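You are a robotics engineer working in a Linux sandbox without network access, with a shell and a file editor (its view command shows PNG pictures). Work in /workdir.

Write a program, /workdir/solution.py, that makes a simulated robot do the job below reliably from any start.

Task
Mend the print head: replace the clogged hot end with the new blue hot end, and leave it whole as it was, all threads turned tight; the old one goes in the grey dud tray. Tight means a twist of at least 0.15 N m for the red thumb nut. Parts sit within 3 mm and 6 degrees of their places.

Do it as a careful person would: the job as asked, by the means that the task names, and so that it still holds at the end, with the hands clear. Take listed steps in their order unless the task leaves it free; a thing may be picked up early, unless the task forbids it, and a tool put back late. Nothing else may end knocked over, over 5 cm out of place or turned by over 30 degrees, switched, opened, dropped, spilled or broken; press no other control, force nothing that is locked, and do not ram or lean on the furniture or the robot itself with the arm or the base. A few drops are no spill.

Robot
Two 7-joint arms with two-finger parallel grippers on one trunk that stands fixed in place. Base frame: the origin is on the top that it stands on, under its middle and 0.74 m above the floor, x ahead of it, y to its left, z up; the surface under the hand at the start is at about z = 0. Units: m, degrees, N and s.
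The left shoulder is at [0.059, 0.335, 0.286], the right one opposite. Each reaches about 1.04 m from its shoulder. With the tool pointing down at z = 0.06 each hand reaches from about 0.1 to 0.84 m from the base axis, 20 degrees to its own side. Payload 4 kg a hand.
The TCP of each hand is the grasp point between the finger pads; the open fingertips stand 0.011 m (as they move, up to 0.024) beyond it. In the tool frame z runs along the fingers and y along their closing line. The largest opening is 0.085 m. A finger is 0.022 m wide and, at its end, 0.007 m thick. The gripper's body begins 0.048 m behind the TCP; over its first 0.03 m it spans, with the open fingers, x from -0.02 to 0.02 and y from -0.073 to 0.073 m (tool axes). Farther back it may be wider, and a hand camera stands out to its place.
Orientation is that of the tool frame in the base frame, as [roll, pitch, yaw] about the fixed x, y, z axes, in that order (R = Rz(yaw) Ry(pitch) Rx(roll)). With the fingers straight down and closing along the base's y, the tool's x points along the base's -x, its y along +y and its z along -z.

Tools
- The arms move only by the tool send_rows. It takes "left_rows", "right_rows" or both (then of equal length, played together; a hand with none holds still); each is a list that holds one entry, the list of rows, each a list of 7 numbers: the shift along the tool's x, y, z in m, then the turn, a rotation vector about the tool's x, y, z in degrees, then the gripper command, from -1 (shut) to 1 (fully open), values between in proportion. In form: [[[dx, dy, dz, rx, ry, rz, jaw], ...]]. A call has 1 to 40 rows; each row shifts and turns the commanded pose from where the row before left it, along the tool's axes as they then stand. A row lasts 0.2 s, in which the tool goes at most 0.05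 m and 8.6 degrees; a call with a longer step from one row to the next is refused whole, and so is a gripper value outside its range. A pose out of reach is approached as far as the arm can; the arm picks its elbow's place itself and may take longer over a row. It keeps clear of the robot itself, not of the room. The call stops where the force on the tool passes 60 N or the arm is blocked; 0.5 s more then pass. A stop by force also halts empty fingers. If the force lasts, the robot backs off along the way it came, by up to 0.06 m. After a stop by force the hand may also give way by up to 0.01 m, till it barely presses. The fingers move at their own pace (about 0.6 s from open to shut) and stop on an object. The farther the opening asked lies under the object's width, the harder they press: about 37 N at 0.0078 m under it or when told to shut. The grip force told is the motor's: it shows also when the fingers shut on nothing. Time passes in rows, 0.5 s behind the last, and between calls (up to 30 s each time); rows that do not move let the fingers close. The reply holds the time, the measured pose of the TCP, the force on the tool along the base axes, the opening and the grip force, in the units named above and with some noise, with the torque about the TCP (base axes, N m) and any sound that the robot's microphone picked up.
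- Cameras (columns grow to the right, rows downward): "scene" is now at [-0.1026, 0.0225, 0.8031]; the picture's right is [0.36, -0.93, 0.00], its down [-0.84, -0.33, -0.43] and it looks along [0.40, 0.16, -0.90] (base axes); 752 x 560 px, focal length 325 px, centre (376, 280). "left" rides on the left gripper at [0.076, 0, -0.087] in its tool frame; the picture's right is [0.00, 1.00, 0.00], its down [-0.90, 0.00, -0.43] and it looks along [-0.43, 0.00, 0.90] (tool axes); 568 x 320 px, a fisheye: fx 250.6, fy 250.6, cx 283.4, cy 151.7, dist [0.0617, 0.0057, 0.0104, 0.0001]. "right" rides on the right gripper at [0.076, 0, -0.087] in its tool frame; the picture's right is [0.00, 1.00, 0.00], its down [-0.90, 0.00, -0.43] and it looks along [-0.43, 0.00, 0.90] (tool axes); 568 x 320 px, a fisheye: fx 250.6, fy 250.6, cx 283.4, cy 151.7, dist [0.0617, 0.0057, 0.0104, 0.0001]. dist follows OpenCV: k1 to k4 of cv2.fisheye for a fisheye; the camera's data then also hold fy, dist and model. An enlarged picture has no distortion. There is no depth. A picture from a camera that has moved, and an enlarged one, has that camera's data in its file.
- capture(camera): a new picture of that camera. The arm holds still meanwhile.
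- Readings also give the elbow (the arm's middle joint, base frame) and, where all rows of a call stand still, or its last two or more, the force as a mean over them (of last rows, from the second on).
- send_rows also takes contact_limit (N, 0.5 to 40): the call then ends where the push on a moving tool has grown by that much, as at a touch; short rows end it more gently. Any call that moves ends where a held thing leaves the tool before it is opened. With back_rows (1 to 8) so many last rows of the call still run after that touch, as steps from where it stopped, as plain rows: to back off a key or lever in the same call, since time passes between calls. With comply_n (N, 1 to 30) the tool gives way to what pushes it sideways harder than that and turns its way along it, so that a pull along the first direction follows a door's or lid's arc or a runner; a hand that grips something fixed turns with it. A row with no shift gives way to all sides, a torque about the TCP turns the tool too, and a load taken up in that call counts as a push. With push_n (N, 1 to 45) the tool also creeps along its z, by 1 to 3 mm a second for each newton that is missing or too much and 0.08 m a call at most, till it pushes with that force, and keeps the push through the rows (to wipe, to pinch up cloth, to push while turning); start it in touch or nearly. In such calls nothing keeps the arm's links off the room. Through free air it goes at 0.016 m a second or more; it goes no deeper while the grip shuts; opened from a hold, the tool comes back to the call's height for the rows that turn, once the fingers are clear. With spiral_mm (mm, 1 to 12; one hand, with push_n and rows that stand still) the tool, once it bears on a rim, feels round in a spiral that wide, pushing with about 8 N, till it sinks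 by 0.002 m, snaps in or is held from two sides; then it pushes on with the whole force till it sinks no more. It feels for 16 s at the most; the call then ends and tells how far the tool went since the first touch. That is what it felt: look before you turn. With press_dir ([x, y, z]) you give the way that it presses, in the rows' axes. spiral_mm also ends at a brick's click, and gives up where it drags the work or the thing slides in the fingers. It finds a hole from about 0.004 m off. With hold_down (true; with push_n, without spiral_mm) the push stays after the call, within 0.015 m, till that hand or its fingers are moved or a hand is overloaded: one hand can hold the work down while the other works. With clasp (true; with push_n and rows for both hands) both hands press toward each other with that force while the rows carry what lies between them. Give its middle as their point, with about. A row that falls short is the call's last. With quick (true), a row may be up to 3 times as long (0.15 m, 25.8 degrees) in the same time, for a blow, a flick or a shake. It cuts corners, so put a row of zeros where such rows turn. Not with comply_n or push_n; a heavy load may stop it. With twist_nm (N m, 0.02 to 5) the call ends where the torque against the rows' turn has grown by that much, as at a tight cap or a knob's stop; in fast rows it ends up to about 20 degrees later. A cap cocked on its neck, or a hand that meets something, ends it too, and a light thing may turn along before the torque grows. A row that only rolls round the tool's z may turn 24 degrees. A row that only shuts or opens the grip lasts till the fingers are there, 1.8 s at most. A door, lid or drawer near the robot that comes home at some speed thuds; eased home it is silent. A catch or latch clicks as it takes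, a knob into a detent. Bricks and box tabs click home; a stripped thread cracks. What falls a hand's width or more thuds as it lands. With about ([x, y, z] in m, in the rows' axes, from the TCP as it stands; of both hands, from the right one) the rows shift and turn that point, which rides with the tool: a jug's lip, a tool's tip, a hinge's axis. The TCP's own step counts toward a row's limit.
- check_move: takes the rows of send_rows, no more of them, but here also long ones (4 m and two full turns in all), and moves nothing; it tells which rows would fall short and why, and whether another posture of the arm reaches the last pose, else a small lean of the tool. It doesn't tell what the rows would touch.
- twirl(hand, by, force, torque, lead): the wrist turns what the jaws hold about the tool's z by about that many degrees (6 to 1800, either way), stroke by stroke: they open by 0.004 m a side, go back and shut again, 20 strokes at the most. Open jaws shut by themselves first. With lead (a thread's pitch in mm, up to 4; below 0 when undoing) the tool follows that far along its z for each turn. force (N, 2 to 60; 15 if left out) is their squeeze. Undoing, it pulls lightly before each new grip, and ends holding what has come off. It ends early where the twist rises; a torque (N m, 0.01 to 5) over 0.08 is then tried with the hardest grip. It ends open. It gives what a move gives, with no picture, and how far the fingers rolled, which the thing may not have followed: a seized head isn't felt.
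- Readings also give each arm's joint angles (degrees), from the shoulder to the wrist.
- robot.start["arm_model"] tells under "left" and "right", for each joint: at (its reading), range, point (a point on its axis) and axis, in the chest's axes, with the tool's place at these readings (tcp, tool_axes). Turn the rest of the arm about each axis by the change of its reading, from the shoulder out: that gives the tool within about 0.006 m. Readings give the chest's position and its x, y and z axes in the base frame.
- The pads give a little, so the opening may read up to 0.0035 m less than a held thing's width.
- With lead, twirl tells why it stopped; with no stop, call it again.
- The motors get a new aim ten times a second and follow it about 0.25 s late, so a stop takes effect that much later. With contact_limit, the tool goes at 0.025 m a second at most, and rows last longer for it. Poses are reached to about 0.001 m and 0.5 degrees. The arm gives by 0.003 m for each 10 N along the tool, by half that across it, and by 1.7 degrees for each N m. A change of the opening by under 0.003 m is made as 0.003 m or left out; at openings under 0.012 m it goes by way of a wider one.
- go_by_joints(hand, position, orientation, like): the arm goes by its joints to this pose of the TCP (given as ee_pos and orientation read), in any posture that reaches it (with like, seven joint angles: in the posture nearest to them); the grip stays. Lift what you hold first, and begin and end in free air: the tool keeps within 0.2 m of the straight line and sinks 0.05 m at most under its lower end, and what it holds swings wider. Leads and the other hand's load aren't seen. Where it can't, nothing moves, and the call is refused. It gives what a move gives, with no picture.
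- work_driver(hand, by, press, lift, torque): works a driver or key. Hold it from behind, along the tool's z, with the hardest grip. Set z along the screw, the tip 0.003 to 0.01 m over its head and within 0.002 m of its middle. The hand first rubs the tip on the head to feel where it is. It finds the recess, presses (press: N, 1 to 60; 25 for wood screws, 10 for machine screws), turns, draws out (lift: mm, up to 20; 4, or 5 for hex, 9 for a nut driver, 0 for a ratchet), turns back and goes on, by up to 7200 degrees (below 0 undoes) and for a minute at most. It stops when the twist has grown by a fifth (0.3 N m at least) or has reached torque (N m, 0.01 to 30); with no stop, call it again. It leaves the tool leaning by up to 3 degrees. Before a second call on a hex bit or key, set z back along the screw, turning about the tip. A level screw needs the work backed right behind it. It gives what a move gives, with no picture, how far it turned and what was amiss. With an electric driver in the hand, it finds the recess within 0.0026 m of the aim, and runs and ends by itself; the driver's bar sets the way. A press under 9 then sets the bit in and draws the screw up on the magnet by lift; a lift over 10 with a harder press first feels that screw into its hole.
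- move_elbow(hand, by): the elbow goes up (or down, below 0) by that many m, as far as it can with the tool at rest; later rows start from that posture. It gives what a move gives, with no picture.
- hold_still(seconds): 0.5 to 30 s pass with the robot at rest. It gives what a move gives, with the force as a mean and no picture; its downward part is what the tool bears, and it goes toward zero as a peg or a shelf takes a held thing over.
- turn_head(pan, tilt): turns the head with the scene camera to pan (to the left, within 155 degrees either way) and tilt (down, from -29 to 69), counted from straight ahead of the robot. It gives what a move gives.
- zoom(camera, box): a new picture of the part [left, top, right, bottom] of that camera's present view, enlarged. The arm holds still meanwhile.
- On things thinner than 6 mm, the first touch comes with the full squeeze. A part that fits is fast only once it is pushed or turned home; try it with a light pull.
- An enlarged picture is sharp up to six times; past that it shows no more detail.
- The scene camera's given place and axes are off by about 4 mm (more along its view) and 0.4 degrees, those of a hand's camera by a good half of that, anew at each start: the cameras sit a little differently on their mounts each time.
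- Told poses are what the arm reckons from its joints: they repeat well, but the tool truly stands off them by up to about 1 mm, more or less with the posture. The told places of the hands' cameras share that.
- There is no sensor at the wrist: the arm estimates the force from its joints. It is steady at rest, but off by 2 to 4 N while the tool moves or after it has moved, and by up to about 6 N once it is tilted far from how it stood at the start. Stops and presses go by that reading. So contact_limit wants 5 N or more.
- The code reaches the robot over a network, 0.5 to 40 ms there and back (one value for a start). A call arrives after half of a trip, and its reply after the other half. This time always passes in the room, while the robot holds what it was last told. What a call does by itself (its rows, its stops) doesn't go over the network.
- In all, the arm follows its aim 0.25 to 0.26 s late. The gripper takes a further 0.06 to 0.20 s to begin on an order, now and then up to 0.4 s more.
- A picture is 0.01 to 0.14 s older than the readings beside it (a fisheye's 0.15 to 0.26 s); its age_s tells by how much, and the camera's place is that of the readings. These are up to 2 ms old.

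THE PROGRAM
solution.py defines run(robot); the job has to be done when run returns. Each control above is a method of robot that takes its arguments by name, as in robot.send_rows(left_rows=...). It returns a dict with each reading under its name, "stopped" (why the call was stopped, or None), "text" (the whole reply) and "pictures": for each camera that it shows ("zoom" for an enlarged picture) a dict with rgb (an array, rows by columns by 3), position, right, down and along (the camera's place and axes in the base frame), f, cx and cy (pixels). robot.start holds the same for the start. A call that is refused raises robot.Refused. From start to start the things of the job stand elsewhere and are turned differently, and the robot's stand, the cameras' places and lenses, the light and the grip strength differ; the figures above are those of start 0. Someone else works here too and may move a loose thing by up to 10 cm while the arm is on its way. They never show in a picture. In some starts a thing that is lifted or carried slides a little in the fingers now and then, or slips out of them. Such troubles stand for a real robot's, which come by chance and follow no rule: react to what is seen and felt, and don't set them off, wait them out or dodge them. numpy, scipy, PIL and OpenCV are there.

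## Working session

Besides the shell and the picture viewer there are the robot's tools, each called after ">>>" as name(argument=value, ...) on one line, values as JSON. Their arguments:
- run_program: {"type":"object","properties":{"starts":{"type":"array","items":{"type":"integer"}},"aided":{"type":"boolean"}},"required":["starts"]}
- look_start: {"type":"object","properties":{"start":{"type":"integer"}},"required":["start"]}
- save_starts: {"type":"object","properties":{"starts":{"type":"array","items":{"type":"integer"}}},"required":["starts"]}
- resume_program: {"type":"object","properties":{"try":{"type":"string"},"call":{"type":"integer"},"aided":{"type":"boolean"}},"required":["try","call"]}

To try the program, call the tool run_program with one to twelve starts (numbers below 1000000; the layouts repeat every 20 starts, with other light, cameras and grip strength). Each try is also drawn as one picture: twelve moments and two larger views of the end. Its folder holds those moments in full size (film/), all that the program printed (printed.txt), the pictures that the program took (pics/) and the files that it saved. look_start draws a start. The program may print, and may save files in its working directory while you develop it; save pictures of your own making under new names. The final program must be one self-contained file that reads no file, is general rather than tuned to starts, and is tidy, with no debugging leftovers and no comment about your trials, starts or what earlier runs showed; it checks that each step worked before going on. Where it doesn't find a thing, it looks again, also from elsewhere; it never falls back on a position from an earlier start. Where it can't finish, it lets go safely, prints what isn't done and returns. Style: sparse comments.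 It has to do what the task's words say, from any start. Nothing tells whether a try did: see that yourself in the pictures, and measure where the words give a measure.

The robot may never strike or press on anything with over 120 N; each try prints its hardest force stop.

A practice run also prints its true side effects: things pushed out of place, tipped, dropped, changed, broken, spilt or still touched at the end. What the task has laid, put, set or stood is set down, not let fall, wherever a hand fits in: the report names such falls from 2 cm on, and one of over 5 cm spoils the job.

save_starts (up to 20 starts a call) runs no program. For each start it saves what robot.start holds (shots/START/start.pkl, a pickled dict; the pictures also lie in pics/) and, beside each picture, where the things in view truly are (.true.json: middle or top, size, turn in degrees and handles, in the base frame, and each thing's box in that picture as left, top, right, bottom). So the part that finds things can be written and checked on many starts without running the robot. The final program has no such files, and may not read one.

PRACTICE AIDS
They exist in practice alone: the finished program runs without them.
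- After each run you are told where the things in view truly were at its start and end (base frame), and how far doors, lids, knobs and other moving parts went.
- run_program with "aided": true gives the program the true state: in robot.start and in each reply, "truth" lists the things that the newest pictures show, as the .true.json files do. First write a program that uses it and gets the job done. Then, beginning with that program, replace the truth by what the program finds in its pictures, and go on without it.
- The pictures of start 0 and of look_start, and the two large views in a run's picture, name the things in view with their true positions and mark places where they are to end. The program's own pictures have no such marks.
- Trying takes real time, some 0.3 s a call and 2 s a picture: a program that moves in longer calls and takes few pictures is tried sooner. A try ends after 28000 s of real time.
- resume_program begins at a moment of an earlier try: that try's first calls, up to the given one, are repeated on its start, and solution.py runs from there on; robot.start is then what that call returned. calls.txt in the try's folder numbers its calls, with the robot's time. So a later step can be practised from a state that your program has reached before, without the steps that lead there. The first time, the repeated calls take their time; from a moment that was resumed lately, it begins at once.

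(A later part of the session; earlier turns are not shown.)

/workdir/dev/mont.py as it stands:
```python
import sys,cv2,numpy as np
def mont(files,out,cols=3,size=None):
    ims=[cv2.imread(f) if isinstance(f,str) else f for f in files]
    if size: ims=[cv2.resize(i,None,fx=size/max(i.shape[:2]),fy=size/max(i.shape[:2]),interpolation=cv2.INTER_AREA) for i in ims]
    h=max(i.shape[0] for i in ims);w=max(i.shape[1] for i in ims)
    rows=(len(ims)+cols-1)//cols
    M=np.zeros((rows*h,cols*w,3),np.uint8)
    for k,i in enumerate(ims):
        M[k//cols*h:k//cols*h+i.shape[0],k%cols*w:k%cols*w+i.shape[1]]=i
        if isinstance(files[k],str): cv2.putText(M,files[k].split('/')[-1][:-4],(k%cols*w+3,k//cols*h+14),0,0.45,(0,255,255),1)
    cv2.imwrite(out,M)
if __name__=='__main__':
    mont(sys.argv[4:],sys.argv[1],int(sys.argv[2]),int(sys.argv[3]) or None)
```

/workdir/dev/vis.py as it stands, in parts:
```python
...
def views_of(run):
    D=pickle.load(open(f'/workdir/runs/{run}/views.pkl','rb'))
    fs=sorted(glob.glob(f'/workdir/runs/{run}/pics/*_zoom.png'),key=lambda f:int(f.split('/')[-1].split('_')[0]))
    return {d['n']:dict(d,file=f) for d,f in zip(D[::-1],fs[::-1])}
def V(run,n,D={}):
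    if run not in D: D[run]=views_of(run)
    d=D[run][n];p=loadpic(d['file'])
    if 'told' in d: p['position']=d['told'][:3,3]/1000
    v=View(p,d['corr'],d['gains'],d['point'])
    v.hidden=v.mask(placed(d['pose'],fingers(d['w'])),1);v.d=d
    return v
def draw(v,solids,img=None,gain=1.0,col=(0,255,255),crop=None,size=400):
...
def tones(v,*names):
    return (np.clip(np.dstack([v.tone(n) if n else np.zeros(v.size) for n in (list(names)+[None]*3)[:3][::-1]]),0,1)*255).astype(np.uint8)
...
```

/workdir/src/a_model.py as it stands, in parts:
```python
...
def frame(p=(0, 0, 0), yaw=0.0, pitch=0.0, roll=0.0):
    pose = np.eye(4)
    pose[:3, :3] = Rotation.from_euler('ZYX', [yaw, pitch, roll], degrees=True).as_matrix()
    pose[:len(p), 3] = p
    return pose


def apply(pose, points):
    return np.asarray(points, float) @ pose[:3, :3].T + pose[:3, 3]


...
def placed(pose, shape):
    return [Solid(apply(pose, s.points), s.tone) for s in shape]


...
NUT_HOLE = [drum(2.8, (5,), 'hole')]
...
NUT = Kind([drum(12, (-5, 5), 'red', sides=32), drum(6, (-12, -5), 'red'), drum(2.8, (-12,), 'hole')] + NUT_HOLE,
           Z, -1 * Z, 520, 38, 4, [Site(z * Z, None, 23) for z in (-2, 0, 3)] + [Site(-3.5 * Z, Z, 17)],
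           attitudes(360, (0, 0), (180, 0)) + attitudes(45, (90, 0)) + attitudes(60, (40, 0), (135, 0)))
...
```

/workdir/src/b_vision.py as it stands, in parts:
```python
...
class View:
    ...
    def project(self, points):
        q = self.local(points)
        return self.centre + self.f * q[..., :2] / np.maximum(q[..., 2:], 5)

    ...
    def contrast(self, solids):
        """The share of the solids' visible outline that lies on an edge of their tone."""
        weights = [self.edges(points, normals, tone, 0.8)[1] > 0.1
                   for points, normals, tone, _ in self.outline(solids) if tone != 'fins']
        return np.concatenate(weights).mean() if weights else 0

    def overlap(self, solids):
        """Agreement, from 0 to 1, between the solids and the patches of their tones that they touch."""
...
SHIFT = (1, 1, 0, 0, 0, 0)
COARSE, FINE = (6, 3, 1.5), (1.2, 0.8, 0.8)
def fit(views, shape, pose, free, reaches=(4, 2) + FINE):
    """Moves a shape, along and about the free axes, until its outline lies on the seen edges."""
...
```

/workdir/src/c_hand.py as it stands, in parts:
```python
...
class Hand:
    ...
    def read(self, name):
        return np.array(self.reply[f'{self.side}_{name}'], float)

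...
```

```bash
cd /workdir; sed -n 330,760p src/d_job.py
```

```text
    def park(self, pitch):
        hand, terrain, level = self.hand, self.terrain(), self.height(MAT_TOP)
        for spot, turn in itertools.product(terrain.free_spots(level, self.held.kind.room, hand.aim), (0, 90, -90, 180)):
            aim = self.aim_down(spot, level, hand.aim[3] + turn, pitch)
            points = apply(tool(aim), gripper(self.grip.opening))
            if terrain.clearance(points, 6) > -1 and abs(aim[3] - easy_yaw(aim)) < 160 \
                    and hand.can_reach([shifted(aim, z=40), aim]):
                self.travel(aim)
                return self.lower(aim)
        raise Trouble('there is no free spot on the mat')

    def set_aside(self, part):
        grip, pitch = self.levelling_grip(part)
        self.pick(part, grip)
        self.park(pitch)

    def recover(self):
        if self.held and self.hand.loaded:
            self.park(self.grip.aim[4])
        elif self.held:
            spot = (self.hand.pose @ self.in_hand)[:3, 3]
            self.clutter.append(drum(50, (0, spot[2] + 15), at=spot[:2]))
            self.held.last_seen, self.held = spot - 25 * Z, None

    def insert(self, part, seat, yaw):
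        hand, entry = self.hand, part.kind.entry

        def aim_for(nudge):
            turn = self.yaw_for(heading(seat[:3, 0])) if yaw is None else yaw
            return aim_at(apply(seat, [*nudge, 0]) - apply(tool([0, 0, 0, turn, 0]), self.in_hand[:3, 3]), turn)

        if self.look_at_held() > 4:
            raise Trouble(f'the {part.name} does not sit well in the fingers')
        hover = self.travel(aim_for((0, 0)))[2]
        if self.look_at_held() > 0.9:
            raise Trouble(f'the {part.name} has slid in the fingers')
        aim = aim_for((0, 0))
        hand.settle(shifted(aim, z=hover - aim[2]))
        if hand.touch(shifted(aim, z=entry + 3), 4):
            raise Trouble(f'the {part.name} met something on its way in')
        for aim in map(aim_for, NUDGES):
            if hand.aim[2] < aim[2] + entry + 2:
                hand.move([shifted(hand.aim, z=aim[2] + entry + 3 - hand.aim[2])], 4)
            hand.settle(shifted(aim, z=entry + 3))
            if hand.touch(shifted(aim, z=-4), 1.5) and hand.aim[2] < aim[2] + 0.45 * entry:
                return
        raise Trouble(f'the {part.name} does not go in')

    def is_aside(self, part):
        footprint = part.points() * [1, 1, 0] + self.height(MAT_TOP) * Z
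        return self.terrain(without=part).clearance(footprint, 4) > -1

    def is_seated(self, part):
        error = inv(self.head @ part.seat) @ part.pose
        return norm(error[:3, 3]) < 2.2 and norm(turn_of(error)) < 4.5

    def is_on_stud(self, nut):
        error = (inv(self.head @ nut.seat) @ nut.pose)[:3, 3]
        return norm(error[:2]) < 4 and -2 < error[2] < THREAD_LENGTH + 2 and nut.tilt(nut.pose) < 15

    def is_in_tray(self, part):
        return self.tray is not None and (abs(apply(inv(self.tray), part.points())) < [47, 57, 42]).all()

    def round_nut(self, nut):
        """Puts the open fingers round a nut on its stud, their tips just above the fan."""
        point = np.array([*nut.pose[:2, 3], self.height(69.3) + fingertip(23)])
        if norm(self.hand.aim[:3] - point) > 8:
            aim = aim_at(point, easy_yaw(point))
            self.hand.settle(self.travel(aim, 32), 0.5)
            if self.hand.touch(aim, 4):
                raise Trouble(f'the fingers met something on the way to the {nut.name}')
        self.hand.settle(np.array([*point, self.hand.aim[3], 0]), 0.6)

    def spin(self, nut, angle):
        """Runs a nut along the free part of its thread, in long strokes of the wrist."""
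        hand, strokes = self.hand, int(abs(angle) / 320) + 1
        self.round_nut(nut)
        for _ in range(strokes):
            hand.roll(hand.wrist - angle / strokes / 2)
            self.round_nut(nut)
            hand.grip(20 if angle > 0 else 17)
            if hand.width < 20.5:
                raise Trouble(f'the {nut.name} is not between the fingers')
            hand.roll(angle / strokes, THREAD_PITCH)
            hand.grip(32)
        hand.roll(hand.wrist)

    def turns_on(self, nut):
        """The angle by which a nut on its stud is short of its seat."""
        return (nut.pose[2, 3] - (self.head @ nut.seat)[2, 3]) / THREAD_PITCH * 360

    def unscrew(self, nut):
        self.spin(nut, min(self.turns_on(nut) - THREAD_LENGTH / THREAD_PITCH * 360 + 20, -90))
        for _ in range(5):
            self.round_nut(nut)
            if 'come off' in self.hand.twirl(-720):
                self.hand.grip(0)
                aim = self.hand.aim
                pose = frame([*aim[:2], aim[2] - fingertip(23) + 4])
                self.take_hold(nut, Grip(aim, None, 23, 39, 0, False), pose)
                return self.park(0)
        raise Trouble(f'the {nut.name} does not come off')

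    def tighten(self, nut):
        if self.turns_on(nut) > 600:
            self.spin(nut, self.turns_on(nut) - 300)
        stops = 0
        for _ in range(8):
            self.round_nut(nut)
            stops = stops + 1 if 'rose to the torque' in self.hand.twirl(720, torque=TIGHT) else 0
            if stops == 2:
                break
        else:
            raise Trouble(f'the {nut.name} does not turn tight')
        nut.pose[2, 3] = self.feel_top(nut) - 5
        if self.turns_on(nut) > 360:
            self.unscrew(nut)
            raise Trouble(f'the {nut.name} went tight before it was down')
        self.tight.append(nut)

    def take_off(self, part):
        if part.kind is NUT and self.is_on_stud(part):
            self.unscrew(part)
        else:
            self.set_aside(part)

    def discard(self, part):
        self.survey()
        if self.tray is None:
            raise Trouble('the dud tray is not in sight')
        grip = self.exact_grip(part)
        if not grip:
            return self.set_aside(part)
        self.pick(part, grip)
        yaws = [self.yaw_for(heading(self.tray[:3, 1]) + turn) for turn in (0, 180)]
        aim = min((self.aim_down(self.tray[:3, 3], self.height(TRAY_FLOOR), yaw, 0) for yaw in yaws),
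                  key=lambda aim: abs(aim[3] - self.hand.aim[3]))
        self.travel(aim)
        view = self.view(apply(self.tray, 30 * Z), 70)
        view.hidden |= view.mask(placed(self.hand.pose @ self.in_hand, part.kind.shape), 4)
        if view.share('grey', placed(self.tray, TRAY)) < 0.8:
            raise Trouble('the dud tray has been moved')
        self.lower(aim)

    def install(self, part):
        grip = self.exact_grip(part)
        if not grip or not self.is_aside(part):
            return self.set_aside(part)
        self.find_posts(self.nuts, STANDOFF, 0)
        self.pick(part, grip)
        self.insert(part, self.head @ part.seat, None)
        self.release()

    def screw_on(self, nut):
        if not self.is_on_stud(nut):
            grip = self.exact_grip(nut)
            if not grip or not self.is_aside(nut):
                return self.set_aside(nut)
            self.find_posts([nut], STUD, 70)
            self.pick(nut, grip)
            seat = frame(THREAD_LENGTH * Z) @ self.head @ nut.seat
            self.insert(nut, seat, easy_yaw(seat[:3, 3]))
            self.hand.roll(150, THREAD_PITCH)
            self.release()
            self.hand.grip(32)
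            nut.pose = frame(-150 / 360 * THREAD_PITCH * Z) @ seat
        self.tighten(nut)

    def persist(self, step):
        """Repeats a step until it reports success."""
        for _ in range(TRIES):
            try:
                self.recover()
                if step():
                    return
            except (Trouble, self.robot.Refused) as trouble:
                print(f'Trying again: {trouble}')
        raise Unfinished

    def achieve(self, part, done, act):
        self.locate(part)
        if done(part):
            return True
        act(part)
        return False

    def prepare(self):
        left = Hand(self.robot, 'left')
        left.move([np.array([340, 500, 380, left.aim[3], 0])], within=8)
        self.find_head()
        self.survey()
        return True

    def steps(self):
        yield 'find the print head', self.prepare
        plan = [('take off the {}', part, self.is_aside, self.take_off) for part in self.nuts + [self.shroud]]
        plan += [('put the {} in the dud tray', self.old, self.is_in_tray, self.discard)]
        plan += [('fit the {}', part, self.is_seated, self.install) for part in (self.new, self.shroud)]
        plan += [('screw the {} tight', nut, self.tight.__contains__, self.screw_on) for nut in self.nuts]
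        plan += [('leave the {} in the dud tray', self.old, self.is_in_tray, self.discard)]
        for words, part, done, act in plan:
            yield words.format(part.name), functools.partial(self.achieve, part, done, act)

    def withdraw(self):
        """Sets down whatever is held, where it is if nowhere else, and lifts the hand clear."""
        with contextlib.suppress(Trouble, self.robot.Refused):
            self.recover()
        with contextlib.suppress(Trouble, self.robot.Refused):
            if self.hand.loaded:
                self.lower(shifted(self.hand.aim, z=-self.hand.aim[2]))
        with contextlib.suppress(Trouble, self.robot.Refused):
            if self.head is not None:
                self.travel(aim_at(apply(self.mat, [0, -40, 260]), -90), 85)


def run(robot):
    job = Job(robot)
    steps = list(job.steps())
    with contextlib.suppress(Unfinished):
        while steps:
            job.persist(steps[0][1])
            steps.pop(0)
    job.withdraw()
    print('Not done: ' + '; '.join(words for words, _ in steps) if steps else 'The print head is mended.')
```

```bash
cd /workdir; ls runs | tail -12; cat runs/018_start37/log.txt | cut -c1-200 | head -150
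```

```text
014_start4
015_start5
016_start0
016_start3
017_start0
017_start10
017_start3
017_start7
018_start25
018_start28
018_start31
018_start37
   0     0  #### step 0 real 0
   4     7   =spot_head 279.7 -23.8 0.0 ypr -0.2 0.0 0.0 gains [1.12 1.2  1.26] 
  15    23   =calibrate corr 3.5 -0.5 2.0 ypr 0.1 0.2 -0.1 head 280.1 -19.2 0.0 ypr -0.1 0.0 0.0 err [0.2 0.8 0.5] Tyaw 0.0 Ttilt 0 
  18    31   =feel_top 74.81 
  22    34   =calibrate corr 3.0 -0.0 1.1 ypr 0.2 0.3 -0.1 head 280.1 -19.1 0.8 ypr -0.2 0.0 0.0 err [0.2 0.9 1.3] Tyaw 0.0 Ttilt 0 
  26    39   =survey tray 337.2 159.0 0.8 ypr -180.0 0.0 0.0 clutter [[379.0, -95.0]] 
  26    39  #### step 1 real 45
  33    46    =inspect [280.2  20.9  69.8] ['1:0.84', 'z70.6 p-0 r-9'] 
  33    46   =locate left nut 279.8 20.7 69.8 ypr 10.6 0.0 0.0 err [-0.2  0.7  1.3] Tyaw 0.0 Ttilt 0 
  33    46  unscrew left nut
  33    46   spin left nut -2230.00
  86   168   >> twirl [0.2788, 0.0204, 0.0986] 0.0239 [1.2, -0.7, -0.3] fingers rolled: -180.0 | strokes: 2 | stopped: it has come off its thread and is still held
  94   187    =lower [ 0.3 -0.6  0.   0.  -0.1] at [ 249.9   80.    42.1 -268.7    0. ] 
 103   204    =inspect [250.1  79.3  23. ] ['1:0.76', 'z23.6 p-17 r-16', '23:0.76', 'z23.6 p23 r-2'] 
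 103   204   =locate left nut 250.1 79.4 22.8 ypr 128.6 0.0 0.0 err [0.1 0.4 0.3] Tyaw -130.0 Ttilt 0 
 103   204  #### step 2 real 375
 110   211    =inspect [280.  -59.1  69.8] ['1:0.88', 'z69.5 p0 r4'] 
 110   211   =locate right nut 280.0 -59.3 69.8 ypr 1.1 0.0 0.0 err [-0.   0.7  1.3] Tyaw 1.0 Ttilt 0 
 110   211  unscrew right nut
 110   211   spin right nut -2230.00
 152   326   >> twirl [0.2808, -0.0593, 0.0988] 0.0239 [1.2, -0.1, -0.6] fingers rolled: -190.0 | strokes: 2 | stopped: it has come off its thread and is still held
 156   335   >> send_rows [0.2806, -0.0992, 0.094] 0.0 [-0.2, 0.3, 0.6] stopped in row 35 (right hand): the held thing left the tool; the commanded pose is now the measured one
 156   335   !! unscrew it slipped out of the fingers
 164   347    =inspect [280.6 -99.2  49.8] ['22:0.82', 'z24.1 p-4 r11'] 
 164   347   =locate right nut 280.4 -96.6 22.8 ypr 3.3 0.0 0.0 err [0.4 1.4 0.3] Tyaw 36.0 Ttilt 0 
 164   347  set_aside right nut
 164   347   pick right nut grip[280.4 -96.6  41.5 -90.    0. ] o39 c-10.3
 170   356    =pick w 23.5 
 176   364    =lower [0.1 0.1 0.2 0.  0.1] at [ 279.7 -120.    41.8  -90.1    0. ] 
 183   372    =inspect [ 280.2 -119.9   23. ] ['1:0.84', 'z22.8 p-4 r8'] 
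 183   372   =locate right nut 279.7 -120.1 22.8 ypr 15.4 0.0 0.0 err [0.7 0.9 0.3] Tyaw 36.0 Ttilt 0 
 183   372  #### step 3 real 705
 189   380    =inspect [280.1 -19.1  57.8] ['1:0.87', 'z57.1 p-1 r0'] 
 189   380   =locate fan shroud 280.0 -18.8 57.8 ypr 0.3 0.0 0.0 err [0.  1.1 0.8] Tyaw 0.0 Ttilt 0 
 189   380  set_aside fan shroud
 190   380   pick fan shroud grip[ 280.   -18.8   83.1 -179.7    0. ] o46 c-6.2
 198   392    =pick w 30.0 
 204   403    =lower [-0.6  0.3 -0.1  0.1 -0.2] at [ 345.9 -180.3   51.8 -180.1    0. ] 
 213   416    =inspect [ 345.2 -179.7   26.9] ['1:0.89', 'z26.2 p-1 r0'] 
 213   416   =locate fan shroud 345.1 -179.8 26.8 ypr 0.2 0.0 0.0 err [0.1 1.1 0.8] Tyaw 0.0 Ttilt 0 
 213   416  #### step 4 real 789
 219   424    =inspect [280.1 -19.1  41.8] ['1:0.80', 'z36.9 p10 r-4'] 
 219   424   =locate clogged hot end 279.9 -19.2 41.8 ypr -0.3 0.0 0.0 err [-1.1  0.8  0.8] Tyaw 1.0 Ttilt 0 
 223   428   =survey tray 337.1 158.8 0.8 ypr 179.8 0.0 0.0 clutter [[377.0, -95.0]] 
 223   428  pick clogged hot end grip[259.9 -19.1  63.6  -0.3   0. ] o38 c-9.9
 232   440   =pick w 22.5 
 239   451   =lower [ 0.1  0.2 -0.1  0.2  0. ] at [336.8 173.5  47.1 -90.4   0. ] 
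 246   459    =inspect [337.3 154.1  25.8] ['1:0.72', 'z29.3 p-10 r-7', '61:0.71', 'z29.1 p-10 r-7'] 
 246   459   =locate clogged hot end 337.7 153.3 21.8 ypr -90.7 0.0 0.0 err [ 0.8  1.3 -3.2] Tyaw -90.0 Ttilt 0 
 246   459  #### step 5 real 874
 250   464    =survey tray 336.8 158.8 0.8 ypr 179.9 0.0 0.0 clutter [[380.0, -95.0]] 
 257   472    =inspect [ 377.5 -110.7   25.8] ['60:0.88', 'z21.1 p0 r1'] 
 257   472   =locate new hot end 378.2 -87.4 21.8 ypr 90.3 0.0 0.0 err [0.2 0.1 0.8] Tyaw 91.0 Ttilt 0 
 260   476   post [279.69  21.09  54.81] c0.82
 263   479   post [280.54 -59.38  54.81] c0.62
 263   479   =find_posts rel 0.0 -0.0 0.0 ypr 0.8 0.0 0.0 
 263   479  pick new hot end grip[ 378.3 -107.4   43.6 -269.7    0. ] o38 c-9.9
 269   493   =pick w 22.1 
 269   493  insert new hot end 280.1 -19.1 41.8 ypr 0.6 0.0 0.0 None
 271   494    =look_at_held 0.19 inhand 20.6 -0.2 -22.0 ypr 0.1 -0.2 -0.4 err [ 0.3 -0.1  0.8] Tyaw 90.0 Ttilt 0 c1.00 
 275   504    =look_at_held 0.60 inhand 20.0 -0.1 -22.0 ypr 0.1 -0.2 -0.4 err [-1.3  0.1  1.3] Tyaw 0.0 Ttilt 2 c1.00 
 282   513   =insert dz 1.57 
 290   521    =inspect [280.1 -19.4  43.4] ['1:0.84', 'z42.1 p-2 r-0'] 
 290   521   =locate new hot end 280.2 -18.9 41.8 ypr 0.5 0.0 0.0 err [-1.3  1.1  0.8] Tyaw 0.0 Ttilt 0 
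 290   521  #### step 6 real 986
 296   527    =inspect [ 345.1 -179.8   26.8] ['1:0.89', 'z26.3 p-1 r0'] 
 296   527   =locate fan shroud 345.1 -179.8 26.8 ypr 0.2 0.0 0.0 err [0.1 1.1 0.8] Tyaw 0.0 Ttilt 0 
 299   532   post [279.63  20.81  54.81] c1.00
 302   535   post [280.68 -59.29  54.81] c0.82
 302   535   =find_posts rel 0.0 -0.1 0.0 ypr 0.9 0.0 0.0 
 302   535  pick fan shroud grip[ 345.1 -179.8   52.1  -89.8    0. ] o46 c-10.2
 311   545   =pick w 30.0 
 311   545  insert fan shroud 280.2 -19.2 57.8 ypr 0.8 0.0 0.0 None
 313   546    =look_at_held 0.96 inhand -0.0 -0.3 -25.6 ypr 90.0 0.2 0.1 err [0.2 0.9 0.6] Tyaw 0.0 Ttilt 0 c0.75 
 317   552    =look_at_held 0.23 inhand -0.2 -0.2 -25.4 ypr 90.0 0.2 0.1 err [0.1 1.  0.4] Tyaw 1.0 Ttilt 0 c0.76 
 326   563   =insert dz -0.29 
 334   572    =inspect [279.9 -19.1  57.5] ['1:0.90', 'z57.4 p-1 r0'] 
 334   572   =locate fan shroud 280.1 -19.1 57.8 ypr 0.9 0.0 0.0 err [0.1 0.7 0.8] Tyaw 1.0 Ttilt 0 
 334   572  #### step 7 real 1073
 340   579    =inspect [250.1  79.4  22.8] ['1:0.68', 'z25.7 p-13 r-28', '23:0.79', 'z23.5 p-4 r8'] 
 340   579   =locate left nut 250.4 79.6 22.8 ypr -6.7 0.0 0.0 err [0.4 0.6 0.3] Tyaw -130.0 Ttilt 0 
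 344   582   post [278.8   20.43  64.81] c0.96
 344   582   =find_posts rel -0.8 -0.4 0.0 ypr 0.9 0.0 0.0 
 344   582  pick left nut grip[ 250.4   79.6   41.5 -120.     0. ] o39 c-10.5
 347   589   =pick w 23.5 
 347   589  insert left nut 278.8 20.4 74.8 ypr 0.8 0.0 0.0 -119.73
 349   590    =look_at_held 0.77 inhand 0.2 -0.3 -18.8 ypr 113.2 0.0 0.0 err [-0.4  0.5  0.3] Tyaw -130.0 Ttilt 1 c1.00 
 353   594    =look_at_held 0.04 inhand 0.2 -0.3 -18.8 ypr 113.2 0.0 0.0 err [-0.1  0.5  0.3] Tyaw -130.0 Ttilt 1 c0.98 
 359   601   =insert dz -0.40 
 362   606  tighten left nut
 362   606   spin left nut 1800.00
 401   722   >> twirl [0.28, 0.0203, 0.0925] 0.0363 [2.1, 1.0, -0.1] fingers rolled: 250.0 | strokes: 4 | stopped: rose to the torque asked for
 404   736   >> twirl [0.2794, 0.0203, 0.0926] 0.0344 [-0.3, 0.1, -0.1] fingers rolled: 2.0 | strokes: 2 | stopped: rose to the torque asked for
 409   745    =feel_top 75.21 
 417   755    =inspect [278.8  20.4  70.2] ['1:0.87', 'z69.6 p2 r-1'] 
 417   755   =locate left nut 280.1 20.4 69.8 ypr 3.3 0.0 0.0 err [0.1 0.4 1.3] Tyaw -178.0 Ttilt 0 
 417   755  #### step 8 real 1421
 423   760    =inspect [ 279.7 -120.1   22.8] ['1:0.83', 'z22.9 p-6 r8'] 
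 423   760   =locate right nut 279.6 -120.1 22.8 ypr 17.3 0.0 0.0 err [0.6 0.9 0.3] Tyaw 36.0 Ttilt 0 
 426   764   post [279.78 -59.93  64.81] c1.00
 426   764   =find_posts rel -0.8 -0.8 0.0 ypr 0.9 0.0 0.0 
 426   764  pick right nut grip[ 279.6 -120.1   41.5 -135.     0. ] o39 c-10.5
 432   773   =pick w 23.5 
 432   773  insert right nut 279.8 -59.9 74.8 ypr 0.8 0.0 0.0 -126.75
 434   774    =look_at_held 0.16 inhand -0.2 -0.3 -19.1 ypr 152.0 -0.2 -0.1 err [0.5 0.9 0.3] Tyaw 35.0 Ttilt 0 c1.00 
 438   778    =look_at_held 0.02 inhand -0.2 -0.3 -19.1 ypr 152.0 -0.2 -0.1 err [-0.3  0.8  0.9] Tyaw 43.0 Ttilt 0 c1.00 
 446   786   =insert dz -0.40 
 449   790  tighten right nut
 449   790   spin right nut 1800.00
 482   903   >> twirl [0.28, -0.06, 0.0929] 0.0353 [1.1, 0.2, 1.0] fingers rolled: 264.0 | strokes: 4 | stopped: rose to the torque asked for
 483   914   >> twirl [0.2804, -0.0601, 0.0929] 0.0344 [0.7, 0.0, 0.6] fingers rolled: 2.0 | strokes: 2 | stopped: rose to the torque asked for
 488   926    =feel_top 75.21 
 496   935    =inspect [279.8 -59.9  70.2] ['1:0.86', 'z69.8 p2 r6'] 
 496   935   =locate right nut 279.7 -59.3 69.8 ypr 2.4 0.0 0.0 err [-0.3  0.7  1.3] Tyaw 1.0 Ttilt 0 
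 496   935  #### step 9 real 1786
 502   944    =inspect [337.7 153.3  21.8] ['1:0.73', 'z26.9 p-7 r-12', '61:0.74', 'z26.8 p-6 r-12'] 
 502   944   =locate clogged hot end 337.6 153.4 21.8 ypr -90.5 0.0 0.0 err [ 0.7  1.4 -3.2] Tyaw -90.0 Ttilt 0 
 502   944  withdraw 
 504   948  end real 1808
```

```bash
cd /workdir; head -30 runs/018_start28/log.txt | cut -c1-260; echo; head -30 runs/018_start31/log.txt | cut -c1-260; grep -h "look_at_held\|=locate\|!!" runs/018_start25/log.txt | cut -c1-200
```

```text
   0     0  #### step 0 real 0
   4    12   =spot_head 329.2 -118.6 0.0 ypr -1.3 0.0 0.0 gains [0.75 0.77 0.73] 
  16    32   !! calibrate the views of the nuts do not agree
  17    33  >> send_rows [0.3291, -0.165, 0.1533] 0.0852 [-1.7, 1.9, -0.5] left hand out of reach, approached as far as the arm can: row 4 (row 4: joint 6, 7 at its end (1 is at the shoulder); short by 0.011 m and 0.0 degrees)
  18    35  >> send_rows [0.3291, -0.1651, 0.1533] 0.0852 [-1.7, 1.8, -0.6] left hand out of reach, approached as far as the arm can: row 1 (row 1: joint 6, 7 at its end (1 is at the shoulder); short by 0.036 m and 0.0 degrees)
  19    36  >> send_rows [0.3291, -0.1651, 0.1533] 0.0852 [-1.7, 1.8, -0.6] left hand out of reach, approached as far as the arm can: row 1 (row 1: joint 6, 7 at its end (1 is at the shoulder); short by 0.037 m and 0.0 degrees)
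  20    36  >> send_rows [0.3291, -0.1651, 0.1533] 0.0852 [-1.7, 1.9, -0.5] left hand out of reach, approached as far as the arm can: row 1 (row 1: joint 6, 7 at its end (1 is at the shoulder); short by 0.036 m and 0.0 degrees)
  21    37  >> send_rows [0.3291, -0.1651, 0.1533] 0.0852 [-1.6, 1.8, -0.6] left hand out of reach, approached as far as the arm can: row 1 (row 1: joint 6, 7 at its end (1 is at the shoulder); short by 0.036 m and 0.0 degrees)
  22    38  >> send_rows [0.3291, -0.1651, 0.1533] 0.0852 [-1.7, 1.9, -0.6] left hand out of reach, approached as far as the arm can: row 1 (row 1: joint 6, 7 at its end (1 is at the shoulder); short by 0.036 m and 0.0 degrees)
  23    38  >> send_rows [0.3291, -0.1651, 0.1533] 0.0852 [-1.7, 1.8, -0.5] left hand out of reach, approached as far as the arm can: row 1 (row 1: joint 6, 7 at its end (1 is at the shoulder); short by 0.036 m and 0.0 degrees)
  24    39  >> send_rows [0.3291, -0.1651, 0.1533] 0.0852 [-1.6, 1.9, -0.6] left hand out of reach, approached as far as the arm can: row 1 (row 1: joint 6, 7 at its end (1 is at the shoulder); short by 0.036 m and 0.0 degrees)
  25    40  >> send_rows [0.3291, -0.1651, 0.1533] 0.0852 [-1.7, 1.8, -0.5] left hand out of reach, approached as far as the arm can: row 1 (row 1: joint 6, 7 at its end (1 is at the shoulder); short by 0.036 m and 0.0 degrees)
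  26    41  >> send_rows [0.3291, -0.1651, 0.1533] 0.0852 [-1.7, 1.9, -0.6] left hand out of reach, approached as far as the arm can: row 1 (row 1: joint 6, 7 at its end (1 is at the shoulder); short by 0.036 m and 0.0 degrees)
  27    41  >> send_rows [0.3291, -0.1652, 0.1533] 0.0852 [-1.7, 1.8, -0.5] left hand out of reach, approached as far as the arm can: row 1 (row 1: joint 6, 7 at its end (1 is at the shoulder); short by 0.036 m and 0.0 degrees)
  27    41  withdraw 
  29    44  end real 50

   0     0  #### step 0 real 0
   4     7   =spot_head 277.3 -17.6 0.0 ypr 0.2 0.0 0.0 gains [0.9  0.98 1.07] 
  15    23   !! calibrate the views of the nuts do not agree
  16    24  >> send_rows [0.2778, -0.0635, 0.1523] 0.0852 [-3.3, -0.1, -0.1] left hand out of reach, approached as far as the arm can: row 4 (row 4: joint 6, 7 at its end (1 is at the shoulder); short by 0.041 m and 0.0 degrees)
  17    26  >> send_rows [0.2778, -0.0637, 0.1523] 0.0852 [-3.3, -0.1, -0.1] left hand out of reach, approached as far as the arm can: row 1 (row 1: joint 6, 7 at its end (1 is at the shoulder); short by 0.039 m and 0.0 degrees)
  18    26  >> send_rows [0.2778, -0.0637, 0.1523] 0.0852 [-3.3, -0.1, -0.1] left hand out of reach, approached as far as the arm can: row 1 (row 1: joint 6, 7 at its end (1 is at the shoulder); short by 0.04 m and 0.0 degrees)
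  19    27  >> send_rows [0.2778, -0.0637, 0.1523] 0.0852 [-3.3, -0.1, -0.1] left hand out of reach, approached as far as the arm can: row 1 (row 1: joint 6, 7 at its end (1 is at the shoulder); short by 0.039 m and 0.0 degrees)
  20    28  >> send_rows [0.2778, -0.0637, 0.1523] 0.0852 [-3.3, -0.1, -0.2] left hand out of reach, approached as far as the arm can: row 1 (row 1: joint 6, 7 at its end (1 is at the shoulder); short by 0.039 m and 0.0 degrees)
  21    28  >> send_rows [0.2778, -0.0637, 0.1523] 0.0852 [-3.3, -0.2, -0.1] left hand out of reach, approached as far as the arm can: row 1 (row 1: joint 6, 7 at its end (1 is at the shoulder); short by 0.039 m and 0.0 degrees)
  22    29  >> send_rows [0.2778, -0.0638, 0.1523] 0.0852 [-3.3, -0.1, -0.2] left hand out of reach, approached as far as the arm can: row 1 (row 1: joint 6, 7 at its end (1 is at the shoulder); short by 0.039 m and 0.0 degrees)
  23    30  >> send_rows [0.2778, -0.0637, 0.1523] 0.0852 [-3.3, -0.2, -0.2] left hand out of reach, approached as far as the arm can: row 1 (row 1: joint 6, 7 at its end (1 is at the shoulder); short by 0.039 m and 0.0 degrees)
  24    31  >> send_rows [0.2778, -0.0637, 0.1523] 0.0852 [-3.3, -0.1, -0.2] left hand out of reach, approached as far as the arm can: row 1 (row 1: joint 6, 7 at its end (1 is at the shoulder); short by 0.039 m and 0.0 degrees)
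  25    31  >> send_rows [0.2778, -0.0637, 0.1523] 0.0852 [-3.3, -0.2, -0.2] left hand out of reach, approached as far as the arm can: row 1 (row 1: joint 6, 7 at its end (1 is at the shoulder); short by 0.039 m and 0.0 degrees)
  26    32  >> send_rows [0.2778, -0.0637, 0.1523] 0.0852 [-3.3, -0.1, -0.2] left hand out of reach, approached as far as the arm can: row 1 (row 1: joint 6, 7 at its end (1 is at the shoulder); short by 0.039 m and 0.0 degrees)
  26    32  withdraw 
  28    34  end real 38
  36    55   =locate left nut 279.6 -31.5 69.1 ypr 5.6 0.0 0.0 err [-0.4 -1.5  0.6] Tyaw 0.0 Ttilt 0 
  94   206   =locate left nut 385.3 5.6 22.1 ypr -2.6 0.0 0.0 err [-0.7 -1.4 -0.4] Tyaw -83.0 Ttilt 0 
 101   213   =locate right nut 279.8 -111.5 69.1 ypr 9.4 0.0 0.0 err [-0.2 -1.5  0.6] Tyaw 1.0 Ttilt 0 
 157   362   =locate right nut 340.3 -174.9 22.1 ypr -16.2 0.0 0.0 err [-0.7 -0.9 -0.4] Tyaw -86.0 Ttilt 0 
 164   371   =locate fan shroud 279.4 -71.2 57.1 ypr 0.5 0.0 0.0 err [-0.6 -1.3  0.1] Tyaw 0.0 Ttilt 0 
 185   405   =locate fan shroud 381.2 -249.5 26.1 ypr 0.7 0.0 0.0 err [-0.8 -0.7  0.1] Tyaw 1.0 Ttilt 0 
 191   414   =locate clogged hot end 279.5 -71.3 41.1 ypr -1.7 0.0 0.0 err [-1.5 -1.2  0.1] Tyaw 0.0 Ttilt 0 
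 219   452   =locate clogged hot end 335.1 99.0 21.1 ypr -90.5 0.0 0.0 err [ 1.1 -1.  -3.9] Tyaw -90.0 Ttilt 0 
 231   466   =locate new hot end 294.1 -222.4 21.1 ypr -88.5 0.0 0.0 err [-1.   0.1  0.1] Tyaw -89.0 Ttilt 0 
 248   491    =look_at_held 0.52 inhand 20.5 0.1 -21.7 ypr -0.4 -0.0 0.0 err [-0.6 -0.3  0.1] Tyaw -89.0 Ttilt 0 c1.00 
 252   496    =look_at_held 0.05 inhand 20.5 0.1 -21.7 ypr -0.4 -0.0 -0.0 err [-0.8 -0.8 -0. ] Tyaw 0.0 Ttilt 0 c1.00 
 267   514   =locate new hot end 279.1 -71.1 41.1 ypr 0.8 0.0 0.0 err [-1.4 -1.2  0.1] Tyaw 0.0 Ttilt 0 
 273   520   =locate fan shroud 381.0 -249.7 26.1 ypr 0.7 0.0 0.0 err [-1.  -0.8  0.1] Tyaw 1.0 Ttilt 0 
 291   546    =look_at_held 0.95 inhand 0.6 0.3 -26.1 ypr 89.9 -0.3 -0.1 err [-1.2 -1.5 -0.5] Tyaw 1.0 Ttilt 0 c0.67 
 295   552    =look_at_held 0.20 inhand 0.4 0.3 -26.1 ypr 90.0 -0.3 -0.1 err [-0.7 -1.9 -1. ] Tyaw 0.0 Ttilt 0 c0.70 
 310   571   =locate fan shroud 279.4 -70.4 57.1 ypr 0.0 0.0 0.0 err [-0.6 -1.4  0.1] Tyaw 0.0 Ttilt 0 
 316   579   =locate left nut 385.2 5.6 22.1 ypr -3.1 0.0 0.0 err [-0.8 -1.4 -0.4] Tyaw -83.0 Ttilt 0 
 330   595    =look_at_held 0.91 inhand 1.5 0.3 -19.0 ypr 132.0 -0.1 0.1 err [ 0.1 -2.3 -0.3] Tyaw -83.0 Ttilt 0 c1.00 
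 334   600    =look_at_held 0.05 inhand 1.5 0.3 -19.0 ypr 132.0 -0.1 0.1 err [-0.5 -2.3 -0.2] Tyaw -72.0 Ttilt 0 c0.98 
 408   777   =locate left nut 279.8 -31.3 69.1 ypr -1.9 0.0 0.0 err [-0.2 -1.3  0.6] Tyaw -111.0 Ttilt 0 
 415   784   =locate right nut 340.1 -175.3 22.1 ypr -14.3 0.0 0.0 err [-0.9 -1.3 -0.4] Tyaw -86.0 Ttilt 0 
 427   800    =look_at_held 1.17 inhand 1.4 0.3 -18.7 ypr 135.9 0.3 0.0 err [-1.8 -1.9 -0.4] Tyaw -82.0 Ttilt 1 c1.00 
 431   804    =look_at_held 0.05 inhand 1.4 0.3 -18.7 ypr 135.9 0.3 0.0 err [-0.5 -2.4 -0.6] Tyaw -64.0 Ttilt 1 c1.00 
 494   967   =locate right nut 279.0 -110.8 69.1 ypr 1.8 0.0 0.0 err [-0.  -0.8  0.6] Tyaw -106.0 Ttilt 0 
 500   977   =locate clogged hot end 335.1 99.4 21.1 ypr -90.6 0.0 0.0 err [ 1.1 -0.6 -3.9] Tyaw -90.0 Ttilt 0 
```

```bash
cd /workdir; cat > dev/t1.py <<'E'
exec(open('/workdir/dev/vis.py').read())
ims=[]
for run in ('018_start28','018_start31'):
    D=views_of(run)
    for n in sorted(D)[1:4]:
        v=V(run,n); h=v.d['head']
        for s in (1,-1):
            pose=h@frame((0,40*s,69))
            p=fit([v],NUT.shape,pose,SHIFT,(10,)+COARSE)
            hp=fit([v],NUT_HOLE,p,SHIFT,FINE)
            a=draw(v,placed(hp,NUT.shape),crop=20,size=200,col=None)
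            t=draw(v,placed(hp,NUT.shape),img=tones(v,'red','orange','hole'),crop=20,size=200,col=None)
            ims+= [a,t]
            u=v.project(apply(hp,[[7,0,5],[-7,0,5],[0,7,5]])).astype(int)
            print(run,n,s,'%.2f %.2f'%(v.overlap(placed(p,NUT.shape)),v.contrast(placed(hp,NUT_HOLE))),[v.rgb[b,a_].round() for a_,b in u],[v.raw[b,a_] for a_,b in u][0])
mont(ims,'v/a.png',8,200)
E
python dev/t1.py
```

```text
018_start28 12 1 0.88 1.00 [array([175.,  39.,  31.], dtype=float32), array([156.,  34.,  27.], dtype=float32), array([164.,  36.,  28.], dtype=float32)] [236  52  45]
018_start28 12 -1 0.89 1.00 [array([169.,  37.,  29.], dtype=float32), array([143.,  28.,  22.], dtype=float32), array([165.,  37.,  28.], dtype=float32)] [227  49  41]
018_start28 16 1 0.50 1.00 [array([190., 132., 122.], dtype=float32), array([190.,  83.,  74.], dtype=float32), array([191., 113., 101.], dtype=float32)] [255 171 165]
018_start28 16 -1 0.87 1.00 [array([79., 13.,  9.], dtype=float32), array([76., 11.,  8.], dtype=float32), array([108.,  19.,  16.], dtype=float32)] [107  17  12]
018_start31 12 1 0.88 1.00 [array([173.,  36.,  26.], dtype=float32), array([157.,  31.,  22.], dtype=float32), array([168.,  35.,  26.], dtype=float32)] [194  38  25]
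018_start31 12 -1 0.88 1.00 [array([161.,  32.,  25.], dtype=float32), array([130.,  22.,  15.], dtype=float32), array([151.,  31.,  23.], dtype=float32)] [181  33  24]
018_start31 15 1 0.91 1.00 [array([228.,  92.,  89.], dtype=float32), array([225.,  58.,  48.], dtype=float32), array([228.,  79.,  72.], dtype=float32)] [255  93  84]
018_start31 15 -1 0.84 1.00 [array([51.,  4.,  1.], dtype=float32), array([53.,  5.,  4.], dtype=float32), array([83., 14., 10.], dtype=float32)] [58  4  1]
```

View /workdir/v/a.png

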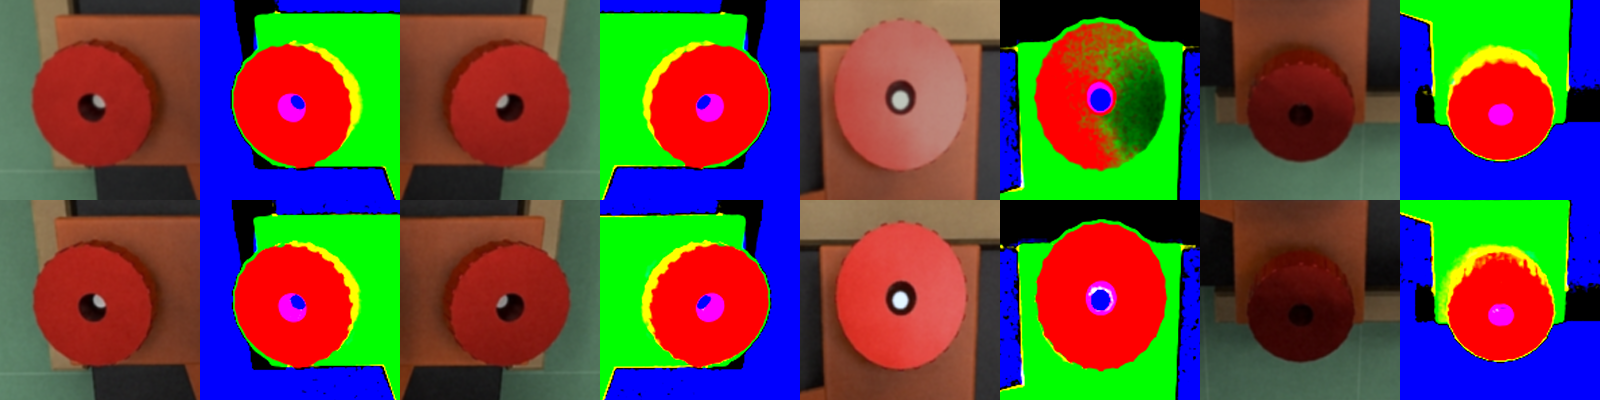

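```bash
cd /workdir; ls runs/018_start28/pics runs/018_start31/pics; python - <<'E'
import pickle
for r in ('018_start28','018_start31'):
    print([d['n'] for d in pickle.load(open(f'/workdir/runs/{r}/views.pkl','rb'))])
E
sed -i 's/sorted(D)\[1:4\]/sorted(D)[:1]/' dev/t1.py; python dev/t1.py
```

```text
runs/018_start28/pics:
000_left.json
000_left.png
000_right.json
000_right.png
000_scene.json
000_scene.png
006_zoom.json
006_zoom.png
011_zoom.json
011_zoom.png
016_zoom.json
016_zoom.png
021_zoom.json
021_zoom.png

runs/018_start31/pics:
000_left.json
000_left.png
000_right.json
000_right.png
000_scene.json
000_scene.png
005_zoom.json
005_zoom.png
009_zoom.json
009_zoom.png
015_zoom.json
015_zoom.png
019_zoom.json
019_zoom.png
[8, 12, 16]
[8, 12, 15]
018_start28 8 1 0.81 1.00 [array([124.,  25.,  19.], dtype=float32), array([155.,  33.,  26.], dtype=float32), array([144.,  30.,  23.], dtype=float32)] [167  33  26]
018_start28 8 -1 0.62 1.00 [array([113.,  23.,  18.], dtype=float32), array([120.,  23.,  18.], dtype=float32), array([119.,  23.,  18.], dtype=float32)] [151  30  24]
018_start31 8 1 0.66 1.00 [array([128.,  22.,  13.], dtype=float32), array([152.,  29.,  20.], dtype=float32), array([155.,  31.,  22.], dtype=float32)] [141  21  12]
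018_start31 8 -1 0.61 1.00 [array([101.,  17.,  11.], dtype=float32), array([115.,  19.,  13.], dtype=float32), array([80.,  9.,  5.], dtype=float32)] [113  17  11]
```

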